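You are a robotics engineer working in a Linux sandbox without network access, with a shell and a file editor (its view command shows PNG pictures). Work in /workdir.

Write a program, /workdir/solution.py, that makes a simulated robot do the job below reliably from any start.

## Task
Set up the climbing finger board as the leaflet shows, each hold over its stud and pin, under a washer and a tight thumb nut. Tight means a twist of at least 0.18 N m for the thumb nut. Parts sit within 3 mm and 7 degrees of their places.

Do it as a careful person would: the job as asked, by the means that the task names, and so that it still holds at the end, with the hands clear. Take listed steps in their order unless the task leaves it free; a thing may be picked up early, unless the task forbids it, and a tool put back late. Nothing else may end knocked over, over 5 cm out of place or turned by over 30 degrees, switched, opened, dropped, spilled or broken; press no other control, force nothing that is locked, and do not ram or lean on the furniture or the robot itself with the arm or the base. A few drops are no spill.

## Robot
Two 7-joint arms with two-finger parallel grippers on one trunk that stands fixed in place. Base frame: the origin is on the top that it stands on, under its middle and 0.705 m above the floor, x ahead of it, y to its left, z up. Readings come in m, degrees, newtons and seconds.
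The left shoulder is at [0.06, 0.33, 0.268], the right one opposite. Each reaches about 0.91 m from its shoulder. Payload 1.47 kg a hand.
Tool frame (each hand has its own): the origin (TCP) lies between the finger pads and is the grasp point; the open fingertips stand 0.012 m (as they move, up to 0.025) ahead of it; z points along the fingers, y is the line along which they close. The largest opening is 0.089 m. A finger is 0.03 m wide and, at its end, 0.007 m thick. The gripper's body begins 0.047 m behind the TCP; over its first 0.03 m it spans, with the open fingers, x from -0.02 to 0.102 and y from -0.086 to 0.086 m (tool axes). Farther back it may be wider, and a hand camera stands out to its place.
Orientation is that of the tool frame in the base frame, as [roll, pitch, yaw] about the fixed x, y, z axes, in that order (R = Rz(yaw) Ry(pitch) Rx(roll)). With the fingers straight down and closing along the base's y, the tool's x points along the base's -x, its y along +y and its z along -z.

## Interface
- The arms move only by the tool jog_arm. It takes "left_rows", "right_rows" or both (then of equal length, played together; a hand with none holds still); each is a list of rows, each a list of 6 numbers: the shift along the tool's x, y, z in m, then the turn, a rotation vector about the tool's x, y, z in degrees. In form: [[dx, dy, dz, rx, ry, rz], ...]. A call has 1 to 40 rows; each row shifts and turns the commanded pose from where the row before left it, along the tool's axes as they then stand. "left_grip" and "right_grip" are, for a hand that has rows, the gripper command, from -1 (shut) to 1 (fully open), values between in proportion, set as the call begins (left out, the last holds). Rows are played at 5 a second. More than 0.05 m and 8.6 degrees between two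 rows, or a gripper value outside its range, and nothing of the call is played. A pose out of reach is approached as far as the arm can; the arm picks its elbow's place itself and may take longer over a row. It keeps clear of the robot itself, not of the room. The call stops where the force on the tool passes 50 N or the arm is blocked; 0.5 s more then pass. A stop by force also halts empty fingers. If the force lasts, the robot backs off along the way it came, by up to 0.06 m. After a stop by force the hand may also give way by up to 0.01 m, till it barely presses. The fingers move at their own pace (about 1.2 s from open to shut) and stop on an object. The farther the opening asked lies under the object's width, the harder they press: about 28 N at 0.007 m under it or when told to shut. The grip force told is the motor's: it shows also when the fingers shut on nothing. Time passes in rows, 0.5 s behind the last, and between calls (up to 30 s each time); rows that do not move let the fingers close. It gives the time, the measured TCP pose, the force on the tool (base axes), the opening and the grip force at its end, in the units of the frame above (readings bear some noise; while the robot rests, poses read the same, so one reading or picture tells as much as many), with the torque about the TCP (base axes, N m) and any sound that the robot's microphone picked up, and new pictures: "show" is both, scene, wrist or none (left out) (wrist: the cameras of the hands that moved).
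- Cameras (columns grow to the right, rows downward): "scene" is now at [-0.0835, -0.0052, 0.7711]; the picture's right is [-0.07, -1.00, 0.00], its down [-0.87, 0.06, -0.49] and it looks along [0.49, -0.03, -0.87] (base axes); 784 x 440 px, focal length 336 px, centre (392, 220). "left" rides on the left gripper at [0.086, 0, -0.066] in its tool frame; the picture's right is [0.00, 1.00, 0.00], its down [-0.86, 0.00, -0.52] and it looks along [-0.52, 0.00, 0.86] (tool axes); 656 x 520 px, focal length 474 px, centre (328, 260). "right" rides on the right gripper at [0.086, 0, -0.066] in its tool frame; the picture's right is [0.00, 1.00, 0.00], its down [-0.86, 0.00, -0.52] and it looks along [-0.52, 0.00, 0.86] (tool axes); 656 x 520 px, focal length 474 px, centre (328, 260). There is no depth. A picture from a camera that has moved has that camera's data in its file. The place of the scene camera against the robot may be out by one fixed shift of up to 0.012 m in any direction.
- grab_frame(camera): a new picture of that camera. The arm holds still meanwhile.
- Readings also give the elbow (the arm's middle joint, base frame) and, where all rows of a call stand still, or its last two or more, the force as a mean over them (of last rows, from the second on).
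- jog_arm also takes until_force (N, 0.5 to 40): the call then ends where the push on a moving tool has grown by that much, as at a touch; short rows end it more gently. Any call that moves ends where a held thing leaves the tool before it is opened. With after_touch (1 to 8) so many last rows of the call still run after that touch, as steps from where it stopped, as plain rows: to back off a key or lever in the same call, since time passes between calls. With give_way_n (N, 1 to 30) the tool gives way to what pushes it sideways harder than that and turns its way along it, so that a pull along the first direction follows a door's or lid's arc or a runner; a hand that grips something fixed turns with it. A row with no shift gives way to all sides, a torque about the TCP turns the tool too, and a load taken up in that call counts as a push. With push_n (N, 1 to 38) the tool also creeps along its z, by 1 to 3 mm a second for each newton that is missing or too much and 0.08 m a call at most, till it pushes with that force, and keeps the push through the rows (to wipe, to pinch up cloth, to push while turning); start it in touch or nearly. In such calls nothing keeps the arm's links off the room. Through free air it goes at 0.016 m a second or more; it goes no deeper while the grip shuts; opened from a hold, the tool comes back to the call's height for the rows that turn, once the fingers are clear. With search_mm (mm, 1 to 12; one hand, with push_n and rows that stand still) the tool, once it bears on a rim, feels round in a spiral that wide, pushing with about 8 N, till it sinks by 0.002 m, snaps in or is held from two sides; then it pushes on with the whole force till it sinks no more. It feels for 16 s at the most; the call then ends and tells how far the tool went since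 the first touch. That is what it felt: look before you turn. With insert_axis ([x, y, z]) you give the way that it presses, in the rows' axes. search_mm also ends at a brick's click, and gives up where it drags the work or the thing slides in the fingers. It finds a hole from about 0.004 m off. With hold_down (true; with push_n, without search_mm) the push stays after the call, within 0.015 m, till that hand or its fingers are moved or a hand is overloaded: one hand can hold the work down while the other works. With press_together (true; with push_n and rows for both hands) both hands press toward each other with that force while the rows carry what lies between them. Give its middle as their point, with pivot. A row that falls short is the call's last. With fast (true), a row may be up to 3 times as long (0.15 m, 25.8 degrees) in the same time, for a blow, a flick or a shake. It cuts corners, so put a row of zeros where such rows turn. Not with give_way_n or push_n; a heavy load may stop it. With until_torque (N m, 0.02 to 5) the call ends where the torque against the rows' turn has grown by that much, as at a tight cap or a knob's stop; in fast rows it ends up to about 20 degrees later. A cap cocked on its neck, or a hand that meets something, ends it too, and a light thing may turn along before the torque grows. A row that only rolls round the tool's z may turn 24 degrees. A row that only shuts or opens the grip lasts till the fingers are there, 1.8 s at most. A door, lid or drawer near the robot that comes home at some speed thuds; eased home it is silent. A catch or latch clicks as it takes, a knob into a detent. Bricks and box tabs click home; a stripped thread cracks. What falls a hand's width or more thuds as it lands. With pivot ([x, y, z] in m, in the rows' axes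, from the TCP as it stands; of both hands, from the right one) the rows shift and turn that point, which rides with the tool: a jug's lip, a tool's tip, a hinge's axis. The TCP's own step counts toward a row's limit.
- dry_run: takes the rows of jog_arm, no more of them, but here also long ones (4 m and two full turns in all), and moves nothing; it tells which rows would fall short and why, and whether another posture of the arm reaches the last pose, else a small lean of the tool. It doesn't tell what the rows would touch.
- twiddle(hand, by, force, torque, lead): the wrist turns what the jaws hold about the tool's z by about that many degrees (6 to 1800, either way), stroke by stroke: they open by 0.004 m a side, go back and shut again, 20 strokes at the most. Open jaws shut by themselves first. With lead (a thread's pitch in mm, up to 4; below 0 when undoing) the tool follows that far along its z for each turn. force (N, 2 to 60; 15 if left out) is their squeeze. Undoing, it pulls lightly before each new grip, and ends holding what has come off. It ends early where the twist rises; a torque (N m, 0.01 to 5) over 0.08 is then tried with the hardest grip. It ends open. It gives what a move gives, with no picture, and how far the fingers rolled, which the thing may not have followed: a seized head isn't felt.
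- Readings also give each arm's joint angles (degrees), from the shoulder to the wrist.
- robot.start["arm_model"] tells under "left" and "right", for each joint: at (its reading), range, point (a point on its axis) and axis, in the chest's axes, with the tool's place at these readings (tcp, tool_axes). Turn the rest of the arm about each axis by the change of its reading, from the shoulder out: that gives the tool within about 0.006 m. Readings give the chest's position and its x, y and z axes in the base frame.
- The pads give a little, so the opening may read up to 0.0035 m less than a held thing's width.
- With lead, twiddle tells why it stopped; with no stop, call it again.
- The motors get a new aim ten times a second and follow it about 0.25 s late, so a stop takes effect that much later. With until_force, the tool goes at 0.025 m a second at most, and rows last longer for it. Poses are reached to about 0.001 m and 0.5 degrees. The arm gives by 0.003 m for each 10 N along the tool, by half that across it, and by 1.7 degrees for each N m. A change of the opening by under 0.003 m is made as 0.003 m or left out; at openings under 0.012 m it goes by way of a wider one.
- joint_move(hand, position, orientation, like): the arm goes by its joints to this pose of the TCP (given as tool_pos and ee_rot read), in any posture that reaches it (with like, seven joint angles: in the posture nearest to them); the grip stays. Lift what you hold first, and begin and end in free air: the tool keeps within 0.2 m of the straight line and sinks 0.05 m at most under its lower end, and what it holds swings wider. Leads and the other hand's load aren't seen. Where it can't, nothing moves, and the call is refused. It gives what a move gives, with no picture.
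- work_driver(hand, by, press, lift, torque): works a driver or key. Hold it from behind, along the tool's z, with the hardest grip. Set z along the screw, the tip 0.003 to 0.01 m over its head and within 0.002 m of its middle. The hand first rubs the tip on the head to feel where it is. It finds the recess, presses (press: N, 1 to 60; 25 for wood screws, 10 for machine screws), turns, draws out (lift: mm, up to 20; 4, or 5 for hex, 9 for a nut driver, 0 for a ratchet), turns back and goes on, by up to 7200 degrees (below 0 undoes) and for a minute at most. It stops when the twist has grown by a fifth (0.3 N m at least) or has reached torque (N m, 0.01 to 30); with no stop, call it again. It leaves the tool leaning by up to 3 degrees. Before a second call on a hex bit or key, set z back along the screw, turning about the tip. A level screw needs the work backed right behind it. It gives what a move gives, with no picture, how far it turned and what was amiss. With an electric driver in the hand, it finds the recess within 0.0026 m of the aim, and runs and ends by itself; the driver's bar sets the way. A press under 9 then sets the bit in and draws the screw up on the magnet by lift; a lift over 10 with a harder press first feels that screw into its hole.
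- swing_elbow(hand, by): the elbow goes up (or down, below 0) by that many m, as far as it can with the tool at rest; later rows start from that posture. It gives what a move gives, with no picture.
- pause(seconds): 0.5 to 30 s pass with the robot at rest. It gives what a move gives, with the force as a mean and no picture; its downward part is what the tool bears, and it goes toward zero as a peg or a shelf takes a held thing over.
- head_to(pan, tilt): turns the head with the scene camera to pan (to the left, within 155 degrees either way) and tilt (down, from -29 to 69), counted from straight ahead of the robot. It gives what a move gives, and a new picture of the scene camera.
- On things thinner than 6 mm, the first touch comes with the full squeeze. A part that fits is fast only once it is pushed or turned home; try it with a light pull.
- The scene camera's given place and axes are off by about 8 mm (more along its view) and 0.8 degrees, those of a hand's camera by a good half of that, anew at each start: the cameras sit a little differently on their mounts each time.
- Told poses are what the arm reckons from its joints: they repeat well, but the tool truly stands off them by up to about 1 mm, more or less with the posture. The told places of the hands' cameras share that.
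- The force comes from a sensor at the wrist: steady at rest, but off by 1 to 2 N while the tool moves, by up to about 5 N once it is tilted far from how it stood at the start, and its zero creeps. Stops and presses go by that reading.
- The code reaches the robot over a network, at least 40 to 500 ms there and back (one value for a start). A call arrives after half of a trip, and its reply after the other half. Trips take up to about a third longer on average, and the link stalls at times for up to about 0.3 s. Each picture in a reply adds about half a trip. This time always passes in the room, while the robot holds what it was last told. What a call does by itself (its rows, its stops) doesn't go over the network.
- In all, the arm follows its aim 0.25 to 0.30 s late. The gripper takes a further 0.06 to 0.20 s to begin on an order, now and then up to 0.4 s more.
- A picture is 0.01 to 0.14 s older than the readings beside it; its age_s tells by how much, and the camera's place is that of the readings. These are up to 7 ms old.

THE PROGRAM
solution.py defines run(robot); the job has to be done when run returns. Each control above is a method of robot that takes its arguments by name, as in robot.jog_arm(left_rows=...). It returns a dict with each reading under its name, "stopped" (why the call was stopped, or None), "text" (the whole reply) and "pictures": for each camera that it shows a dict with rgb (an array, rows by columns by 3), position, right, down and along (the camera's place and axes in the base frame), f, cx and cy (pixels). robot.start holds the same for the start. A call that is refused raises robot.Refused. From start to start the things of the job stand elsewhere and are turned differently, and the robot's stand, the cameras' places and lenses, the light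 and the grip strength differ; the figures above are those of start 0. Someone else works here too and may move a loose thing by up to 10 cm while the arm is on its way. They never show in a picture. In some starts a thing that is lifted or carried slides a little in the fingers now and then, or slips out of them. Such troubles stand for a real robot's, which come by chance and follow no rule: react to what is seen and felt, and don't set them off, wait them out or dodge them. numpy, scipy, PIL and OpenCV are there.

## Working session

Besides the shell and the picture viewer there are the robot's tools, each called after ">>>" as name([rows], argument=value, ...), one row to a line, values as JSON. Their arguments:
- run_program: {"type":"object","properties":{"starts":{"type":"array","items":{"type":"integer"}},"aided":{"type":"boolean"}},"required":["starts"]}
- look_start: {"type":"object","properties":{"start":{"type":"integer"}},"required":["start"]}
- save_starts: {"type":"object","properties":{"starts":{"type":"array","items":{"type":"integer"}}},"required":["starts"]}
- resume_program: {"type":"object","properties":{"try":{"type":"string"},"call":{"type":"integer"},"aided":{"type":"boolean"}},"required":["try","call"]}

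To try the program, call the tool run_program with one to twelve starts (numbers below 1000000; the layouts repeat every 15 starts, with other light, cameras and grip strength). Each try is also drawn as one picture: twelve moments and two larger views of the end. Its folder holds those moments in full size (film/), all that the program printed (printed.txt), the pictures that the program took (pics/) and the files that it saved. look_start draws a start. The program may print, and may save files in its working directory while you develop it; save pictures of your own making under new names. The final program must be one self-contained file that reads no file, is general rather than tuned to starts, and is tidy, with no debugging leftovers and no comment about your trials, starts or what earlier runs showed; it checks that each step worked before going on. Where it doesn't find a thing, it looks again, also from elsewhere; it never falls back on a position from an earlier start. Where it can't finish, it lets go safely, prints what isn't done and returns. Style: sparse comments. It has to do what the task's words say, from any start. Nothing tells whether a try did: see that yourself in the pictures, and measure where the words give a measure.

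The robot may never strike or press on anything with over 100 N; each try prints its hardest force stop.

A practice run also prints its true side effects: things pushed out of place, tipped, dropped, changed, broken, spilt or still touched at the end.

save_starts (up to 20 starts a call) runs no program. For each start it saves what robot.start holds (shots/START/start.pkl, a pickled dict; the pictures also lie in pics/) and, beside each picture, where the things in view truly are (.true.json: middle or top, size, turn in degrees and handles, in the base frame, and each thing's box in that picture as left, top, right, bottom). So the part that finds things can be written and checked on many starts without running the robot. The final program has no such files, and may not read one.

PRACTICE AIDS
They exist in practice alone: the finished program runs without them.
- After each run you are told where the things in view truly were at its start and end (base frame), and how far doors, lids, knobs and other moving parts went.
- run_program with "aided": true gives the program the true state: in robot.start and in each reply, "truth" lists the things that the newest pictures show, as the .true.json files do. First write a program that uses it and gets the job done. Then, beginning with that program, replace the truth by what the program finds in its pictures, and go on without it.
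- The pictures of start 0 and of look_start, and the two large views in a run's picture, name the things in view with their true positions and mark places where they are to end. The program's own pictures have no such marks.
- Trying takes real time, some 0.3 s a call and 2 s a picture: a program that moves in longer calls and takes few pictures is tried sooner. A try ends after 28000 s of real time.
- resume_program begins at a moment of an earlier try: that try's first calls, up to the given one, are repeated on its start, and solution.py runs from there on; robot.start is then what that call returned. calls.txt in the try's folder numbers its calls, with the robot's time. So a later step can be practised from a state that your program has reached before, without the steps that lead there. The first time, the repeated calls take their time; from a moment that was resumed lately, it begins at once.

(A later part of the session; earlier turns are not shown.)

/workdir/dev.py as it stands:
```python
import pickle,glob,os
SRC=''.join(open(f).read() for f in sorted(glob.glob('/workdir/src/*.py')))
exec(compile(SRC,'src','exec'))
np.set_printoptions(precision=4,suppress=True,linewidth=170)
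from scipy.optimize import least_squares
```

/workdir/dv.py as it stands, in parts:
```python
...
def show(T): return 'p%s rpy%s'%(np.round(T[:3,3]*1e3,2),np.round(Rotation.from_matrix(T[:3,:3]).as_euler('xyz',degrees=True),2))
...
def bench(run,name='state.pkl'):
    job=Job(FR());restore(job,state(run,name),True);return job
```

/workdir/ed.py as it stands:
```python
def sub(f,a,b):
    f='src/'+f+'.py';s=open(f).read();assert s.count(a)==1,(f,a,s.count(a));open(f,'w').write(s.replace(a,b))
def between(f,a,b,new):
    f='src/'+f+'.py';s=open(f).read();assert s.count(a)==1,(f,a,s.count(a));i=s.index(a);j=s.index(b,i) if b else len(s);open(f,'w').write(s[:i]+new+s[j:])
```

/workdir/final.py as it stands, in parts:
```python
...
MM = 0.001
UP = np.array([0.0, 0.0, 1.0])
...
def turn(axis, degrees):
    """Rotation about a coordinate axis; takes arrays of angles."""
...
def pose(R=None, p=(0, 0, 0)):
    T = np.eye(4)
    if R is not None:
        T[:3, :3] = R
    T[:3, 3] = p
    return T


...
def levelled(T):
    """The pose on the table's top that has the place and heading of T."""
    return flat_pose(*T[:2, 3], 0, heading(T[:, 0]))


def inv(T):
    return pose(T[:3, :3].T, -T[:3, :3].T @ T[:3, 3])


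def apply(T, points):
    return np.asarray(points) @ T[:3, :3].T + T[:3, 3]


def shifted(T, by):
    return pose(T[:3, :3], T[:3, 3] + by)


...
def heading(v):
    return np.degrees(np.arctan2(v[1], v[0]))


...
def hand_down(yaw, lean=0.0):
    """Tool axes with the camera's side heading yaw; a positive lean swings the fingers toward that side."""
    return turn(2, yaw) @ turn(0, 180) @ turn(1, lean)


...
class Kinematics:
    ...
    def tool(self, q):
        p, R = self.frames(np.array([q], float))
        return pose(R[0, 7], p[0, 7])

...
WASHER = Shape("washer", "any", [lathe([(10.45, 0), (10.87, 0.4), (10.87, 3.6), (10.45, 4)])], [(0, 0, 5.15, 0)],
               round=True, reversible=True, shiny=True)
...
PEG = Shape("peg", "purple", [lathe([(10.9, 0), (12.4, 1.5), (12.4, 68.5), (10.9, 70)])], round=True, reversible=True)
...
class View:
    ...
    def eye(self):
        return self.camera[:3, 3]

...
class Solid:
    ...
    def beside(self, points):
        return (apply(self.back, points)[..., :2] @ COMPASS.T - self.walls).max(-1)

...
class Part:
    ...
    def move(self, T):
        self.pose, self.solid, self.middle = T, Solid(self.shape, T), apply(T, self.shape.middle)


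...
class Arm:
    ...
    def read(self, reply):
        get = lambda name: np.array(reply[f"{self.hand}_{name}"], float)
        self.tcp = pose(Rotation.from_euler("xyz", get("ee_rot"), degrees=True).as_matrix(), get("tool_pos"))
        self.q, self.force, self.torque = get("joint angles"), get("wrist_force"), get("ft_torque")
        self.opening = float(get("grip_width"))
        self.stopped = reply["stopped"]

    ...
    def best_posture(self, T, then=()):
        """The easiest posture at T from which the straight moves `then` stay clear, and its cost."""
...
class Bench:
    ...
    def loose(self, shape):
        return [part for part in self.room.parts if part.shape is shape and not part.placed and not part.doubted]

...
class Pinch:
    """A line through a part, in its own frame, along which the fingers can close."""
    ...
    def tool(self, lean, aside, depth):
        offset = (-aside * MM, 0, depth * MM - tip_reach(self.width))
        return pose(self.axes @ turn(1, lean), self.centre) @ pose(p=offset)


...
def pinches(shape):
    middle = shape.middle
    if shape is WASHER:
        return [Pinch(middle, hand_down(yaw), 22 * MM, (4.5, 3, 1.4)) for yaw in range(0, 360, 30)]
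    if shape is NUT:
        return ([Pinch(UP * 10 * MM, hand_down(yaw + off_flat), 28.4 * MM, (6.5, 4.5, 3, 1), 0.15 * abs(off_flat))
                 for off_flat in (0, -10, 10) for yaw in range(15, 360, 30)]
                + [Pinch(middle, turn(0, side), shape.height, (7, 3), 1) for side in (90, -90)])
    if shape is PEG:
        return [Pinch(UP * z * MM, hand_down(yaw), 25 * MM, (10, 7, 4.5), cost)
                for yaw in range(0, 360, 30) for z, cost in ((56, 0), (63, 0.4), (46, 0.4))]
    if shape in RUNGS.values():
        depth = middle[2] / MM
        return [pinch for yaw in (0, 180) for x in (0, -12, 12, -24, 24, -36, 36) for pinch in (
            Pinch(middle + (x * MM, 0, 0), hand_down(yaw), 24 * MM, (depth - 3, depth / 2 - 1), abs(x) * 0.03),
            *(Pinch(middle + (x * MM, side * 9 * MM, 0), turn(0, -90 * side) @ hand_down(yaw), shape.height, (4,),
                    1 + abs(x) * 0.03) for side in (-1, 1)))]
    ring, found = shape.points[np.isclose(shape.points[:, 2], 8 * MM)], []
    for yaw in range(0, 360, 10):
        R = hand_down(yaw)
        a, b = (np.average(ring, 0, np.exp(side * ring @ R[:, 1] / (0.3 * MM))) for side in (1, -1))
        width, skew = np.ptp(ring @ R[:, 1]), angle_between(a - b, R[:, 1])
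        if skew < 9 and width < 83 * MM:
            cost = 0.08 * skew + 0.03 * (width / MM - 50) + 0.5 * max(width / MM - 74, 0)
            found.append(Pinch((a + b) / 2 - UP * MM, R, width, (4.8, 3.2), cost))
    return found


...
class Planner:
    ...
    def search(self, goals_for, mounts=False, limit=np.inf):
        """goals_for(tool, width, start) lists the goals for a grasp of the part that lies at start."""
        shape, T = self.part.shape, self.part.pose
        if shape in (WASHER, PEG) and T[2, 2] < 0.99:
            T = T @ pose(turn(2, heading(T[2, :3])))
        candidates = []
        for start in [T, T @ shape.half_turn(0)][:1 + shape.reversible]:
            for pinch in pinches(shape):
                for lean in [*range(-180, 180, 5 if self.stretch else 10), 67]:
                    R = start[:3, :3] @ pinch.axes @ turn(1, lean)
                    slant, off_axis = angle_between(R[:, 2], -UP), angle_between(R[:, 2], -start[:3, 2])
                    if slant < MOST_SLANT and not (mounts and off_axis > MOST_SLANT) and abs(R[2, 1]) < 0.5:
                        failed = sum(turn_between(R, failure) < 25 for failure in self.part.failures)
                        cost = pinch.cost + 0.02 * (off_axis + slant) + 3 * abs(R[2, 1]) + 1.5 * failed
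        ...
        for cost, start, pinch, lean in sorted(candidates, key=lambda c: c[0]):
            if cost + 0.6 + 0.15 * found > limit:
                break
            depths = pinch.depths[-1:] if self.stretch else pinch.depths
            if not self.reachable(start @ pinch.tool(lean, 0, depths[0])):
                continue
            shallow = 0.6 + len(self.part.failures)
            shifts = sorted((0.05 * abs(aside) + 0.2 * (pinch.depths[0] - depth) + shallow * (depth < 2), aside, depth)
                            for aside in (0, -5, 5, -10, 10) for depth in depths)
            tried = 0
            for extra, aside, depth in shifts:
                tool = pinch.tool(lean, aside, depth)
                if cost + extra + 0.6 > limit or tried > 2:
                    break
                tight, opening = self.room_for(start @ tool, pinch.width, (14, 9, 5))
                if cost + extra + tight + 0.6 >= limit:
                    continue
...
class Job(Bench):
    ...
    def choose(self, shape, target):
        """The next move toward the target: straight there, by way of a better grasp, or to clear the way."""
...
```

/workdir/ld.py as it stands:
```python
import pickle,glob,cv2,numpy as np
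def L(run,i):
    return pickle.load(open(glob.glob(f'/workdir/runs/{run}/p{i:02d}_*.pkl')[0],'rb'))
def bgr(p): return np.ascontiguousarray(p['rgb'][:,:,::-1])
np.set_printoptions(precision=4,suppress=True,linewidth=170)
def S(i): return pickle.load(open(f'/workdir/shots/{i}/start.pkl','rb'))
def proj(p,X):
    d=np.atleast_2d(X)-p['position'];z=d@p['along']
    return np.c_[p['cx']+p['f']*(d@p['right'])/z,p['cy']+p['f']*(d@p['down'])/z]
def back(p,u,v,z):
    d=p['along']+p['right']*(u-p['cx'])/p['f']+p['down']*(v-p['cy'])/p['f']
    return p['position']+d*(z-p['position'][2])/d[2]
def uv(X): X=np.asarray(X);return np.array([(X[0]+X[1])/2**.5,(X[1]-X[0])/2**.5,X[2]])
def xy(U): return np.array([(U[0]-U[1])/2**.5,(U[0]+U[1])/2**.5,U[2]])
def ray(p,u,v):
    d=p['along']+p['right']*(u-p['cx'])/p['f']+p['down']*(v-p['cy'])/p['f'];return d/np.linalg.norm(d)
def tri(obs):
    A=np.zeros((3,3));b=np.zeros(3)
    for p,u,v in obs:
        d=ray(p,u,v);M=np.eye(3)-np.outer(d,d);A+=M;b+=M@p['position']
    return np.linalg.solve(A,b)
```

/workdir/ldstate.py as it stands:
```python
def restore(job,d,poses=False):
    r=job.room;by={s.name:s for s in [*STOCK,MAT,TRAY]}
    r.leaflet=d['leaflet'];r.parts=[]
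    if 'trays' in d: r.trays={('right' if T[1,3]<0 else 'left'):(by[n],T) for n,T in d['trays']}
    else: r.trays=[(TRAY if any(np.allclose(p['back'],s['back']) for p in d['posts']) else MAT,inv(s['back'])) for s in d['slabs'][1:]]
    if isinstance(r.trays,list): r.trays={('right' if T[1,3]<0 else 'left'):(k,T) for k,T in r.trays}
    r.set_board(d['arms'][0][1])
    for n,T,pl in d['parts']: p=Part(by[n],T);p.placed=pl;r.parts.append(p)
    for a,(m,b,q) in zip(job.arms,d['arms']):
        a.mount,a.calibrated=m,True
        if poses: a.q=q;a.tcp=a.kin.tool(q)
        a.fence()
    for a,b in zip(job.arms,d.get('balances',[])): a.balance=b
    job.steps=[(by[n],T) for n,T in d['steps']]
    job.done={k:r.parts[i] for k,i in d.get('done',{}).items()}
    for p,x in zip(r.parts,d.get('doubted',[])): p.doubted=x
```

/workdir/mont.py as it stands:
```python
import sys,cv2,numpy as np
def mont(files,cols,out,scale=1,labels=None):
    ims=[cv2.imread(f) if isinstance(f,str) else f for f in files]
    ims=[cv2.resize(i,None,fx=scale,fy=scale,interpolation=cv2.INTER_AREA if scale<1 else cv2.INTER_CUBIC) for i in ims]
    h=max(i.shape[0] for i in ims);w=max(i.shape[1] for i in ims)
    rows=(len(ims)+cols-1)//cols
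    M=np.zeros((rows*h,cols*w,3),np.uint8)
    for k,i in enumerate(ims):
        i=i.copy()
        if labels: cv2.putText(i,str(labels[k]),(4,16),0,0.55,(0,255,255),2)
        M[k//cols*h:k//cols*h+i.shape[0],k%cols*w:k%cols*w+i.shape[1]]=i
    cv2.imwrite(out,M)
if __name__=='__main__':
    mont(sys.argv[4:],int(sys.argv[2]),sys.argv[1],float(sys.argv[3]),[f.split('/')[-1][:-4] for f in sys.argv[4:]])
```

```bash
cd /workdir; sed -n 1,32p src/b_kin.py; cat hook.py; for s in 17 19 22; do echo == $s; ls runs/031_start$s | tr '\n' ' ' | cut -c1-100; echo; grep -n -m1 -B14 "no grasp" runs/031_start$s/log.txt | cut -c1-230; done
```

```text
# ---------------------------------------------------------------- the arms' build

LINKS = np.array([[0, 0, 0], [0, 0, 0], [0, 0, .293], [.0525, 0, 0], [-.0775, 0, .3425], [0, 0, 0], [-.076, 0, .097]])
FLANGE_TO_TCP = 0.1497
FULL_OPENING = 0.089
LIMIT_SLACK = 2.3    # degrees; swinging the elbow brings a joint no nearer to its limit for sure

# Joint frame, two ends and radius of the capsules that cover the left arm; the right one mirrors it.
CAPSULES = [
    (1, (0, 0, 0), (0, -.06, 0), .05), (1, (0, -.08, .07), (0, -.075, .10), .068),
    (1, (0, -.045, .10), (0, -.03, .10), .06), (1, (0, 0, .10), (0, 0, .2), .056),
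    (2, (0, 0, -.09), (.04, -.035, 0), .052), (3, (0, -.025, 0), (0, .085, 0), .047),
    (3, (0, .085, 0), (-.0775, .075, .085), .047), (3, (-.0775, .075, .085), (-.0775, 0, .09), .049),
    (3, (-.0775, 0, .09), (-.0775, 0, .2), .048), (4, (0, 0, -.15), (0, .052, -.075), .043),
    (4, (0, .052, -.075), (0, .056, 0), .041), (5, (0, -.015, 0), (0, .03, 0), .043),
    (5, (0, 0, 0), (-.076, 0, -.01), .043), (5, (0, 0, 0), (-.076, 0, .05), .04),
    (5, (-.076, 0, -.02), (-.076, 0, .08), .043),
    (7, (0, 0, -.14), (0, 0, -.085), .042), (7, (.04, 0, -.115), (.09, 0, -.072), .022),
    (7, (-.045, 0, -.12), (-.045, 0, -.10), .025),
    (7, (0, -.062, -.058), (0, .062, -.058), .026), (7, (0, -.042, .002), (0, .042, .002), .023),
]


def beads(a, b, spacing=0.035):
    return np.linspace(a, b, int(np.linalg.norm(np.subtract(b, a)) / spacing) + 2)


def tip_reach(opening):
    """How far the fingertips stand ahead of the TCP; they swing on 55 mm links."""
    return 0.055 * np.sqrt(1 - ((opening - 0.018) / 0.11) ** 2) - 0.030


# development hooks: log calls, save pictures and state
import time as _t
_LOG=open('log.txt','w',buffering=1);_N=[0];_T0=_t.process_time();_CALLS=[0];_NOW=[0]
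def note(*a): print(f'[{_CALLS[0]} p{_N[0]} t{_NOW[0]:.0f} c{_t.process_time()-_T0:.0f}]',*a,file=_LOG)
def show(T): return 'p%s r%s'%(' '.join('%.1f'%x for x in T[:3,3]*1e3).join('[]'),' '.join('%.1f'%x for x in Rotation.from_matrix(T[:3,:3]).as_euler('xyz',degrees=True)).join('[]'))
np.set_printoptions(precision=2,suppress=True,linewidth=200)
def _look(self):
    r=self.robot.grab_frame(camera=self.hand);p=r['pictures'][self.hand];_CALLS[0]+=1
    d=dict(p,opening=self.opening,hand=self.hand,mount=self.mount,balance=self.balance,board=self.room.board,calibrated=self.calibrated,placed=[x.placed for x in self.room.parts],q=self.q,tcp=self.tcp,truth=r.get('truth'),load=self.load and self.load.shape.name,grip=self.grip,parts=[(x.shape.name,x.pose) for x in self.room.parts])
    d['rgb']=cv2.imencode('.png',p['rgb'])[1]
    pickle.dump(d,open(f'p{_N[0]:03d}.pkl','wb'));v=View(p,self);v.n=_N[0];_N[0]+=1
    return v
Arm.look=_look
_read=Arm.read
def read(self,reply): _read(self,reply);_NOW[0]=reply['time_s']
Arm.read=read
_call=Arm.call
def call(self,control,**a):
    try: reply=_call(self,control,**a);_CALLS[0]+=1
    except Refusal as e: note('REFUSED',e);raise
    except Trouble as e: _CALLS[0]+=1;note('SLIP',control,self.stopped,self.opening,show(self.tcp));raise
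    if control=='twiddle':
        if 'fingers rolled' not in reply:
            import re;note('KEYS',list(reply));reply['fingers rolled']=float(re.search(r'fingers rolled: (\S+)',reply['text']).group(1))
    extra=' '.join(l for l in self.text.splitlines() if not l.startswith(('left_','right_','time_s','chest','head pan')))
    if self.stopped or control not in('jog_arm','joint_move') or any(w in extra for w in('leant','heard','sound','short','touch')):
        note('  ',self.hand,control,{k:v for k,v in a.items() if 'rows' not in k and k not in('like','hand','position','orientation')},'|',str(self.stopped)[:100],'|',extra.replace(str(self.stopped),'~')[:200],'F',self.force,'z%.1f'%(self.tcp[2,3]*1e3))
    return reply
Arm.call=call
def save_state(job,name='state.pkl'):
    r=job.room
    pickle.dump(dict(leaflet=r.leaflet,board=r.board,trays=[(s.name,T) for s,T in r.trays.values()],parts=[(p.shape.name,p.pose,p.placed) for p in r.parts],
      arms=[(a.mount,r.board,a.q) for a in job.arms],balances=[a.balance for a in job.arms],steps=[(s.name,T) for s,T in job.steps or []],calls=_CALLS[0],done={k:r.parts.index(p) for k,p in getattr(job,'done',{}).items()},doubted=[p.doubted for p in r.parts]),open(name,'wb'))
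exec(open('/workdir/ldstate.py').read())
def load_state(job,name):
    d=pickle.load(open(name,'rb'));restore(job,d);_CALLS[0]=d['calls'];return d
== 17
calls.txt film film.png log.txt p000.pkl p001.pkl p002.pkl p003.pkl p004.pkl p005.pkl p006.pkl p007.

243-[394 p83 t605 c70] hemmed [ 166.3  -59.2 -150.8   68.6  -38.6   40.6   24.4] gap 23.5 real 30.6 z 53.7
244-[394 p83 t605 c70] lifted [ 0.   0.1 -0.1]
245-[395 p83 t606 c70] hemmed [ 164.6  -59.  -147.5   68.3  -41.4   42.7   25.4] gap 22.0 real 29.6 z 64.8
246-[396 p83 t607 c70] hemmed [ 164.3  -58.2 -146.9   68.3  -41.1   43.7   25.1] gap 25.9 real 33.5 z 75.1
247-[397 p83 t608 c70] hemmed [ 162.6  -58.4 -143.3   67.8  -43.9   45.9   26. ] gap 23.4 real 30.6 z 86.2
248-[398 p83 t609 c70] hemmed [ 161.2  -58.4 -140.5   67.4  -45.9   47.8   26.5] gap 21.9 real 29.6 z 97.0
249-[399 p83 t610 c70] hemmed [ 161.   -57.6 -139.9   67.2  -45.6   48.8   26.2] gap 25.5 real 33.5 z 107.6
250-[400 p83 t611 c70] hemmed [ 160.8  -56.9 -139.3   67.   -45.3   49.9   25.9] gap 28.8 real 36.9 z 117.1
251-[401 p83 t613 c70] FAULT drop washer p[575.9 158.1 129.4] r[0.2 0.1 0.1]
252-[402 p83 t614 c70]    left jog_arm {'left_grip': -0.2359550561797752} | None | left joints allow a turn about the tool's z of: [240.0, -140.0] heard: thud F [-0.5  0.6  0.1] z153.6
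253-[403 p83 t616 c70] SLIP jog_arm None 0.0116 p[578.3 157.9 153.6] r[-179.9 -19.9 0.0]
254-[403 p83 t616 c70] TROUBLE the washer slipped out of the fingers
255-[410 p86 t626 c71] board p[415.3 94.5 -0.5] r[0.1 -0.0 44.6] sc 0.84 seen 0.45
256-[410 p86 t626 c73] look_around [0.58 0.16 0.03] 3 [] 17
257:[411 p86 t632 c75] TROUBLE no grasp reaches the washer
== 19
calls.txt film film.png log.txt p000.pkl p001.pkl p002.pkl p003.pkl p004.pkl p005.pkl p006.pkl p007.

602-[835 p153 t1898 c117] look_around [ 0.45 -0.01  0.05] 3 [] 17
603-[835 p153 t1898 c117] PLAN peg True right cost 1.0 p[454.1 -16.0 84.8] r[180.0 9.1 -62.3] -> p[439.4 11.4 76.0] r[-180.0 -20.1 -60.0] open 39
604-[837 p154 t1902 c118] track peg p[440.8 9.9 21.1] r[25.5 13.3 1.7] sc 0.95 h 0.95 seen 0.83 last 0.96 moved 0.3 turn 0.6
605-[839 p155 t1904 c118] track peg p[441.0 9.6 21.0] r[25.2 13.9 0.3] sc 0.95 h 0.95 seen 0.83 last 0.96 moved 0.3 turn 1.3
606-[841 p155 t1910 c118] closed 24.9 of 25.0 F [ 0.1 -1.4 -0.7] p[-0.1 0.0 -1.7] r[-0.2 -0.0 0.2]
607-[842 p155 t1912 c118] lifted [ 0.3 -0.1 -0.2]
608-[846 p156 t1919 c118] in hand peg [-0.21 -0.03 -0.11] [-0.37 -1.01  0.09] sc 0.99 h 0.99 seen 0.56 open 24.9
609-[846 p156 t1919 c118] board p[413.9 91.5 0.0] r[-0.0 -0.0 45.3] sc 0.76 seen 0.29
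610-[848 p156 t1922 c118] aimed p[-0.0 0.6 0.8] r[0.1 -0.2 0.1]
611-[850 p156 t1927 c118]    right jog_arm {'until_force': 5} | stopped in row 17 (right hand): the force on the tool changed by as much as was asked; the commanded | right joints allow a turn about the tool's z of: [40.0, -320.0]
612-[850 p156 t1927 c118] left 0.5 F [-0.2 -0.9  0.3] p[442.4 7.0 6.5] r[0.1 -0.2 0.9]
613-[855 p158 t1932 c119] board p[413.6 92.1 0.1] r[-0.0 -0.1 45.2] sc 0.79 seen 0.33
614-[855 p158 t1932 c119] seen_at peg p[0.0 -0.7 -0.4] r[-0.4 0.2 2.3] sc 1.00 h 1.00 seen 0.69
615-[855 p158 t1932 c119] STEP 16
616:[856 p158 t1937 c124] TROUBLE no grasp reaches the peg
== 22
calls.txt film film.png log.txt p000.pkl p001.pkl p002.pkl p003.pkl p004.pkl p005.pkl p006.pkl p007.

512-[752 p153 t1872 c184] PLAN peg True left cost 4.6 p[593.8 499.6 30.5] r[180.0 29.9 -43.2] -> p[424.2 -1.0 66.2] r[-179.8 -60.1 29.9] open 39
513-[755 p154 t1880 c184] track peg p[548.6 542.1 12.2] r[-88.1 64.7 -131.5] sc 1.00 h 1.00 seen 1.00 last 1.00 moved 1.5 turn 1.2
514-[757 p155 t1884 c185] track peg p[548.6 542.1 12.5] r[-88.7 66.0 -132.0] sc 0.98 h 0.98 seen 1.00 last 0.97 moved 0.1 turn 0.4
515-[759 p155 t1888 c185] closed 24.4 of 25.0 F [-0.4  1.1  0.5] p[0.5 0.2 0.2] r[0.4 0.1 0.3]
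516-[760 p155 t1891 c185] lifted [-0.3 -0.1 -0.7]
517-[765 p156 t1901 c185] in hand peg [0.41 0.1  0.08] [ 0.34 -0.69  0.1 ] sc 0.53 h 0.53 seen 0.42 open 24.4
518-[765 p156 t1901 c185] board p[412.8 93.4 0.9] r[0.0 -0.0 44.3] sc 0.91 seen 0.37
519-[767 p156 t1904 c185] aimed p[0.4 -0.3 -0.6] r[0.0 -0.2 0.0]
520-[769 p156 t1910 c185] left -1.3 F [-1.4  0.8  3.3] p[440.4 8.3 5.5] r[0.0 -0.1 5.8]
521-[774 p158 t1914 c186] board p[413.1 93.1 0.7] r[-0.0 -0.1 44.3] sc 0.91 seen 0.44
522-[774 p158 t1914 c186] seen_at peg p[4.9 -5.4 -0.4] r[-4.8 -3.9 0.1] sc 0.93 h 0.93 seen 0.74
523-[781 p161 t1923 c187] board p[413.2 93.2 0.4] r[-0.1 -0.2 44.2] sc 0.86 seen 0.71
524-[781 p161 t1923 c187] look_around [0.44 0.01 0.04] 3 [] 17
525-[781 p161 t1923 c187] STEP 16
526:[782 p161 t1928 c193] TROUBLE no grasp reaches the peg
```

```bash
cd /workdir; cat > g1.py <<'E'
exec(open('dv.py').read())
for run in ('031_start17','031_start19','031_start22'):
    job=bench(run);r=job.room;B=r.board
    print(run,'board',show(B),'leaflet',show(inv(B)@r.leaflet))
    for h,(s,T) in r.trays.items(): print('  ',h,s.name,show(inv(B)@T))
    for p in r.parts:
        if not p.placed: print('    ',p.shape.name,show(inv(B)@p.pose),'mid',apply(inv(B),p.middle)*1e3,'axis',(inv(B)@p.pose)[:3,2],'slab gaps',[round(float(s.beside(p.middle))*1e3,1) for s in r.slabs],p.doubted)
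E
python g1.py
```

```text
031_start17 board p[415.31  94.46  -0.54] rpy[ 0.07 -0.02 44.56] leaflet p[ -2.61 152.16   0.74] rpy[-0.06  0.03  0.59]
   right mat p[-314.96  -28.59    0.72] rpy[-0.07  0.02  0.59]
   left tray p[315.01 -24.93   0.35] rpy[-0.06  0.03  0.07]
     washer p[172.63 -76.45   0.56] rpy[-0.07  0.02 -6.33] mid [172.634  -76.4503   2.5564] axis [0.0004 0.0012 1.    ] slab gaps [12.6, 366.1, 21.4] True
     thumb nut p[ 302.45 -204.57    2.38] rpy[-10.46  -0.37 175.42] mid [ 302.3828 -206.0263   10.2444] axis [-0.0082 -0.1815  0.9834] slab gaps [168.6, 494.5, 12.6] False
     thumb nut p[ 383.82 -195.21    9.  ] rpy[ 12.21  51.09 -74.97] mid [ 383.7644 -201.529    13.9073] axis [-0.0069 -0.7893  0.6139] slab gaps [241.8, 575.9, 8.2] False
     thumb nut p[-225.68    1.32    9.16] rpy[   0.01   -0.07 -120.6 ] mid [-225.6745    1.3331   17.1564] axis [0.0004 0.0012 1.    ] slab gaps [65.7, -31.4, 419.7] False
     thumb nut p[339.93 -75.2    8.9 ] rpy[-0.07  0.03  2.8 ] mid [339.9339 -75.1935  16.8962] axis [0.0004 0.0012 1.    ] slab gaps [179.9, 533.4, -96.1] False
     peg p[260.28 104.89   8.75] rpy[ -0.07  -0.03 -43.9 ] mid [260.2912 104.9309  43.7496] axis [0.0004 0.0012 1.    ] slab gaps [100.3, 455.6, -38.6] False
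     peg p[407.52   2.82   8.77] rpy[ -0.05  -0.05 -59.39] mid [407.5331   2.861   43.773 ] axis [0.0004 0.0012 1.    ] slab gaps [247.5, 601.8, -28.5] False
     peg p[290.93   6.98   8.84] rpy[ -0.07  -0.03 -45.59] mid [290.9454   7.0238  43.837 ] axis [0.0004 0.0012 1.    ] slab gaps [130.9, 485.2, -97.0] False
031_start19 board p[413.63  92.12   0.08] rpy[-0.04 -0.09 45.24] leaflet p[  1.89 151.85   0.33] rpy[ 0.04  0.09 -0.45]
   right mat p[-313.38  -24.63    0.44] rpy[ -0.04  -0.09 179.89]
   left tray p[317.56 -27.71  -0.83] rpy[ 0.1   0.1  -0.08]
     peg p[183.73  80.39  12.92] rpy[97.48 84.34  7.43] mid [183.7302  45.3976  12.4746] axis [-0.0001 -0.9999 -0.0128] slab gaps [23.7, 376.0, 13.0] True
031_start22 board p[413.17  93.16   0.44] rpy[-0.07 -0.17 44.23] leaflet p[ -1.36 151.3    0.29] rpy[0.08 0.17 0.75]
   right mat p[-312.94  -31.46    0.46] rpy[0.1  0.17 0.73]
   left tray p[316.55 -23.72  -1.4 ] rpy[0.08 0.18 0.65]
     peg p[180.63   3.65  11.43] rpy[90.03 26.3   2.08] mid [181.8876 -31.3277  11.4182] axis [ 0.036  -0.9994 -0.0005] slab gaps [21.9, 373.8, 13.8] True
```

```bash
cd /workdir; cp -r src src_bak10; grep -n -A14 "^def finger_bodies" src/*.py; cat > e40.py <<'E'
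from ed import *
sub('i_plan','''        return [Pinch(UP * z * MM, hand_down(yaw), 25 * MM, (10, 7, 4.5), cost)
                for yaw in range(0, 360, 30) for z, cost in ((56, 0), (63, 0.4), (46, 0.4))]
''','''        return ([Pinch(UP * z * MM, hand_down(yaw), 25 * MM, (10, 7, 4.5), cost)
                 for yaw in range(0, 360, 30) for z, cost in ((56, 0), (63, 0.4), (46, 0.4))]
                + [Pinch(middle, turn(0, side), shape.height, (7, 2), 3) for side in (90, -90)])
''')
sub('i_plan','''        if shape in (WASHER, PEG) and T[2, 2] < 0.99:
            T = T @ pose(turn(2, heading(T[2, :3])))
''','''        if shape in (WASHER, PEG):
            T = T @ pose(turn(2, heading((UP if abs(T[2, 2]) < 0.99 else self.room.board[:3, 0]) @ T[:3, :3])))
''')
sub('i_plan','''                            for aside in (0, -5, 5, -10, 10) for depth in depths)''','''                            for aside in range(-10, 11, 1 if self.stretch and not lean else 5) for depth in depths)''')
E
python e40.py; cat > g2.py <<'E'
exec(open('dv.py').read())
for run in ('031_start17','031_start19','031_start22'):
    job=bench(run);r=job.room;B=r.board
    for p in r.parts: p.doubted=False
    k=len(job.done);shape,target=job.steps[k]
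    for a in job.arms: a.park=lambda:None
    t=time.time()
    try:
        pl=job.choose(shape,target);print(run,k,pl.part.shape.name,pl.arm.hand,pl.mounts,'%.1f'%pl.cost,show(inv(B)@pl.part.pose@pl.tool),'->',show(inv(B)@pl.goal@pl.tool),pl.width,pl.opening,'%.1fs'%(time.time()-t))
    except Trouble as e: print(run,e)
E
python g2.py
```

```text
src/d_view.py:16:def finger_bodies(opening):
src/d_view.py-17-    """The two fingers as convex pieces in the tool's frame."""
src/d_view.py-18-    tip, pad = tip_reach(opening) / MM, opening / 2 / MM
src/d_view.py-19-    pieces = [block((-16, 16), (pad, pad + 6), (tip - 38, tip)),
src/d_view.py-20-              block((-8, 8), (pad, pad + 12), (tip - 38, tip - 10)),
src/d_view.py-21-              np.vstack([block((-16, 16), (pad + 4, pad + 18), (tip - 38,)), block((-16, 16), (12, 28), (-75,))]),
src/d_view.py-22-              np.vstack([block((-9, 9), (pad + 4, pad + 18), (tip - 38,)),
src/d_view.py-23-                         block((-9, 9), (pad + 20, pad + 34), (tip - 61,))])]
src/d_view.py-24-    return pieces + [piece * [1, -1, 1] for piece in pieces]
src/d_view.py-25-
src/d_view.py-26-
src/d_view.py-27-class View:
src/d_view.py-28-    """One picture of a hand camera, placed by the tool's reading so that seeing and moving agree."""
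src/d_view.py-29-
src/d_view.py-30-    def __init__(self, picture, arm):
031_start17 9 washer left True 3.2 p[177.64 -76.42  26.12] rpy[-179.93   -0.02  180.  ] -> p[116.84 -51.26  76.46] rpy[180.     0.   165.44] 0.022 0.036 0.5s
031_start19 16 peg left False 11.3 p[178.75  45.25  23.95] rpy[-179.26    0.09   -0.01] -> p[-248.28    5.22   33.18] rpy[-179.96    0.09   -0.01] 0.07 0.084 7.2s
031_start22 16 peg left False 11.8 p[182.7 -31.3  23.9] rpy[ 179.97   19.84 -177.95] -> p[-242.7    -0.05   34.14] rpy[ 179.82   19.94 -133.  ] 0.07 0.084 6.5s
```

```bash
cd /workdir; nproc; cat > g3.py <<'E'
exec(open('dv.py').read())
import sys
from multiprocessing import Pool
def case(a):
    run,k,name,x,y,kind=a
    job=bench(run,f'state{k}.pkl');r=job.room;B=levelled(r.board)
    shape,target=job.steps[k]
    for p in r.parts: p.doubted=False
    ps=job.loose(shape)
    for p in ps[1:]: r.parts.remove(p)
    R={'up':np.eye(3),'up15':turn(2,15),'down':turn(0,180),'along':turn(0,90),'across':turn(1,90),'rung':turn(2,90),'rungside':turn(2,90)@turn(0,90)}[kind]
    T=B@pose(R,(x*MM,y*MM,0))@pose(p=-shape.middle);T=shifted(T,-UP*apply(T,shape.points)[:,2].min())
    ps[0].move(T)
    for a_ in job.arms: a_.park=lambda:None
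    t=time.time()
    try:
        pl=job.choose(shape,target);s=f'{pl.part.shape.name} {pl.arm.hand} {pl.mounts} {pl.cost:.1f} '+show(inv(B)@pl.part.pose@pl.tool)
    except Trouble as e: s='NONE'
    return f'{a[2:]} {s} {time.time()-t:.0f}s'
run='029_start83'
job=bench(run,'state0.pkl');print([(s.name,show(inv(job.room.board)@T)) for s,T in job.room.trays.values()])
C=[(run,6,'washer',x,y,'up') for x in (171.5,177,183) for y in (-80,0,80)]
C+=[(run,10,'nut',x,y,k) for x in (175,179) for y in (-60,60) for k in ('up','up15','down','along','across')]
C+=[(run,14,'peg',x,y,k) for x in (173,182) for y in (-60,60) for k in ('up','along')]
C+=[(run,k,'rung%d'%k,x,y,kd) for k in (0,1) for x in (-172.5,-177,-181.5) for y in (-40,) for kd in ('rung','rungside')]
with Pool(4) as P:
    for s in P.imap(case,C): print(s,flush=True)
E
OMP_NUM_THREADS=1 python g3.py
```

```text
2
[('mat', 'p[-314.59  -23.31   -0.66] rpy[ 0.05 -0.04 -0.22]'), ('tray', 'p[315.06 -27.73  -0.48] rpy[ 0.05 -0.03 -0.06]')]
('washer', 171.5, -80, 'up') NONE 7s
('washer', 171.5, 0, 'up') NONE 7s
('washer', 171.5, 80, 'up') NONE 8s
('washer', 177, -80, 'up') NONE 7s
('washer', 177, 0, 'up') NONE 7s
('washer', 177, 80, 'up') NONE 7s
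('washer', 183, -80, 'up') NONE 7s
('washer', 183, 0, 'up') NONE 6s
('washer', 183, 80, 'up') NONE 7s
('nut', 175, -60, 'up') NONE 76s
('nut', 175, -60, 'up15') NONE 78s
('nut', 175, -60, 'down') NONE 20s
('nut', 175, -60, 'along') NONE 10s
('nut', 175, -60, 'across') NONE 40s
('nut', 175, 60, 'up') thumb nut left True 3.1 p[180.86  58.43  33.16] rpy[180. -10. -15.] 2s
('nut', 175, 60, 'up15') thumb nut left True 2.2 p[178.15  60.    30.57] rpy[180. -20.   0.] 1s
('nut', 175, 60, 'down') NONE 21s
('nut', 175, 60, 'along') thumb nut left False 9.3 p[176.8   60.    33.29] rpy[180. -10.   0.] 24s
('nut', 175, 60, 'across') thumb nut left True 5.7 p[184.91  61.62  33.27] rpy[174.57  22.91  -2.12] 3s
('nut', 179, -60, 'up') NONE 101s
('nut', 179, -60, 'up15') NONE 103s
('nut', 179, -60, 'down') NONE 24s
('nut', 179, -60, 'along') NONE 15s
('nut', 179, -60, 'across') NONE 44s
('nut', 179, 60, 'up') thumb nut left True 3.0 p[181.39  59.36  32.45] rpy[180. -20. -15.] 3s
('nut', 179, 60, 'up15') thumb nut left True 2.5 p[180.15  60.    32.29] rpy[180. -10.   0.] 2s
('nut', 179, 60, 'down') NONE 26s
('nut', 179, 60, 'along') thumb nut left False 9.3 p[180.8   60.    33.29] rpy[180. -10.   0.] 30s
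('nut', 179, 60, 'across') thumb nut left True 5.8 p[184.9   54.31  35.93] rpy[-163.77   22.17    6.27] 3s
('peg', 173, -60, 'up') peg right True 1.0 p[171.71 -62.24  70.66] rpy[ 180.   10. -120.] 67s
('peg', 173, -60, 'along') peg right False 12.1 p[178.48 -60.    26.55] rpy[180. -20.   0.] 18s
('peg', 173, 60, 'up') peg right True 1.1 p[170.76  58.71  70.66] rpy[ 180.   10. -150.] 134s
('peg', 173, 60, 'along') peg right False 12.0 p[178.48  60.    26.55] rpy[180. -20.   0.] 17s
('peg', 182, -60, 'up') peg right True 1.1 p[179.76 -61.29  70.66] rpy[ 180.   10. -150.] 63s
('peg', 182, -60, 'along') peg right False 11.7 p[182.78 -60.    24.84] rpy[180. -20.   0.] 20s
('peg', 182, 60, 'up') peg right True 1.2 p[179.76  58.71  70.66] rpy[ 180.   10. -150.] 123s
('peg', 182, 60, 'along') peg right False 12.2 p[182.78  60.    24.84] rpy[180. -20.   0.] 19s
('rung0', -172.5, -40, 'rung') NONE 10s
('rung0', -172.5, -40, 'rungside') NONE 9s
('rung0', -177, -40, 'rung') NONE 11s
('rung0', -177, -40, 'rungside') NONE 59s
('rung0', -181.5, -40, 'rung') NONE 10s
('rung0', -181.5, -40, 'rungside') dark rung right False 8.7 p[-181.5   -31.87   42.78] rpy[180.  -5.  90.] 27s
('rung1', -172.5, -40, 'rung') NONE 10s
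('rung1', -172.5, -40, 'rungside') NONE 9s
('rung1', -177, -40, 'rung') NONE 10s
('rung1', -177, -40, 'rungside') pale rung right False 8.6 p[-177.    -45.     41.96] rpy[180.   0.  90.] 22s
('rung1', -181.5, -40, 'rung') NONE 10s
('rung1', -181.5, -40, 'rungside') pale rung right False 7.9 p[-181.5   -45.     41.96] rpy[180.   0.  90.] 17s
```

```bash
cd /workdir; python - <<'E'
s=open('g3.py').read()
s=s.replace("    for a_ in job.arms: a_.park=lambda:None\n","""    for a_ in job.arms:
        a_.park=lambda:None
        a_.q=np.array(PARK[a_.hand]);a_.tcp=a_.kin.tool(a_.q)
""")
s=s.replace("run='029_start83'\n","""run='029_start83'
job=bench(run,'state0.pkl');PARK={}
for a in job.arms:
    place=a.kin.shoulder+(0.36,0.18*np.sign(a.kin.shoulder[1]),0.1)
    PARK[a.hand]=a.best_posture(pose(hand_down(180),place))[0]
print(PARK)
for k in (0,6,10,14):
    job=bench(run,f'state{k}.pkl');print(k,[(s.name,show(inv(job.room.board)@T)) for s,T in job.room.trays.values()])
""")
s=s.replace('Pool(4)','Pool(2)')
open('g3.py','w').write(s)
E
OMP_NUM_THREADS=1 timeout 560 python g3.py
```

```text
{'right': array([  92.4634,  -77.0868,  -44.7445,  101.4069,  -62.5792,  129.3768, -150.75  ]), 'left': array([  99.6905,   21.1045, -136.8031,  108.3836,   14.2836,   87.4136,  140.25  ])}
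0 [('mat', 'p[-314.59  -23.31   -0.66] rpy[ 0.05 -0.04 -0.22]'), ('tray', 'p[315.06 -27.73  -0.48] rpy[ 0.05 -0.03 -0.06]')]
6 [('mat', 'p[-315.15  -24.98   -0.28] rpy[ 0.02 -0.05  0.09]'), ('tray', 'p[314.51 -26.01   0.02] rpy[ 0.02 -0.04  0.25]')]
10 [('mat', 'p[-316.12  -22.61   -1.16] rpy[ 0.03 -0.07 -0.28]'), ('tray', 'p[313.52 -27.63  -0.55] rpy[ 0.03 -0.07 -0.11]')]
14 [('mat', 'p[-313.83  -29.33   -0.97] rpy[ 0.07 -0.1   0.55]'), ('tray', 'p[315.82 -25.27  -0.08] rpy[ 0.07 -0.09  0.71]')]
[('mat', 'p[-314.59  -23.31   -0.66] rpy[ 0.05 -0.04 -0.22]'), ('tray', 'p[315.06 -27.73  -0.48] rpy[ 0.05 -0.03 -0.06]')]
('washer', 171.5, -80, 'up') NONE 3s
('washer', 171.5, 0, 'up') washer left True 3.2 p[176.5    0.    25.56] rpy[180.   0.   0.] 1s
('washer', 171.5, 80, 'up') washer left True 3.3 p[176.5   80.    25.56] rpy[180.   0.   0.] 1s
('washer', 177, -80, 'up') NONE 3s
('washer', 177, 0, 'up') NONE 3s
('washer', 177, 80, 'up') NONE 3s
('washer', 183, -80, 'up') NONE 3s
('washer', 183, 0, 'up') NONE 3s
('washer', 183, 80, 'up') NONE 3s
('nut', 175, -60, 'up') NONE 35s
('nut', 175, -60, 'up15') NONE 37s
('nut', 175, -60, 'down') NONE 9s
('nut', 175, -60, 'along') NONE 5s
('nut', 175, -60, 'across') NONE 18s
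('nut', 175, 60, 'up') thumb nut left True 3.5 p[180.86  61.57  33.16] rpy[180. -10.  15.] 2s
('nut', 175, 60, 'up15') thumb nut left True 2.4 p[178.15  60.    30.57] rpy[180. -20.   0.] 1s
('nut', 175, 60, 'down') NONE 10s
('nut', 175, 60, 'along') thumb nut left False 9.6 p[176.8   60.    33.29] rpy[180. -10.   0.] 12s
('nut', 175, 60, 'across') thumb nut left True 5.7 p[184.91  58.38  33.27] rpy[-174.57   22.91    2.12] 2s
('nut', 179, -60, 'up') NONE 45s
('nut', 179, -60, 'up15') NONE 46s
('nut', 179, -60, 'down') NONE 11s
('nut', 179, -60, 'along') NONE 7s
('nut', 179, -60, 'across') NONE 19s
('nut', 179, 60, 'up') thumb nut left True 3.3 p[181.39  60.64  32.45] rpy[180. -20.  15.] 2s
('nut', 179, 60, 'up15') thumb nut left True 2.8 p[181.47  60.    32.45] rpy[180. -20.   0.] 1s
('nut', 179, 60, 'down') NONE 12s
('nut', 179, 60, 'along') thumb nut left False 9.6 p[180.8   60.    33.29] rpy[180. -10.   0.] 15s
('nut', 179, 60, 'across') thumb nut left True 5.7 p[184.9   54.31  35.93] rpy[-163.77   22.17    6.27] 2s
('peg', 173, -60, 'up') peg left True 0.8 p[173.   -60.    70.89] rpy[-180.    0.  120.] 0s
('peg', 173, -60, 'along') peg left False 11.8 p[178.   -60.    23.82] rpy[180.   0.   0.] 6s
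('peg', 173, 60, 'up') peg left True 0.8 p[173.    60.    70.89] rpy[180.   0.  90.] 1s
('peg', 173, 60, 'along') peg left False 12.1 p[178.48  60.    26.55] rpy[180. -20.   0.] 7s
('peg', 182, -60, 'up') peg left True 0.8 p[182.   -60.    70.89] rpy[-180.    0.  120.] 0s
('peg', 182, -60, 'along') peg left False 11.7 p[177.   -60.    23.82] rpy[180.   0.   0.] 6s
('peg', 182, 60, 'up') peg left True 0.6 p[182.    60.    70.89] rpy[-180.    0.  120.] 0s
('peg', 182, 60, 'along') peg left False 12.1 p[182.    60.    28.82] rpy[180.   0.   0.] 6s
('rung0', -172.5, -40, 'rung') NONE 4s
('rung0', -172.5, -40, 'rungside') NONE 4s
('rung0', -177, -40, 'rung') NONE 5s
('rung0', -177, -40, 'rungside') NONE 28s
('rung0', -181.5, -40, 'rung') NONE 4s
('rung0', -181.5, -40, 'rungside') dark rung right False 9.2 p[-181.5   -31.87   42.78] rpy[180.  -5.  90.] 17s
('rung1', -172.5, -40, 'rung') NONE 5s
('rung1', -172.5, -40, 'rungside') NONE 5s
('rung1', -177, -40, 'rung') NONE 5s
('rung1', -177, -40, 'rungside') pale rung right False 9.0 p[-177.    -45.     41.96] rpy[180.   0.  90.] 13s
('rung1', -181.5, -40, 'rung') NONE 5s
('rung1', -181.5, -40, 'rungside') pale rung right False 8.3 p[-181.5   -45.     41.96] rpy[180.   0.  90.] 12s
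```

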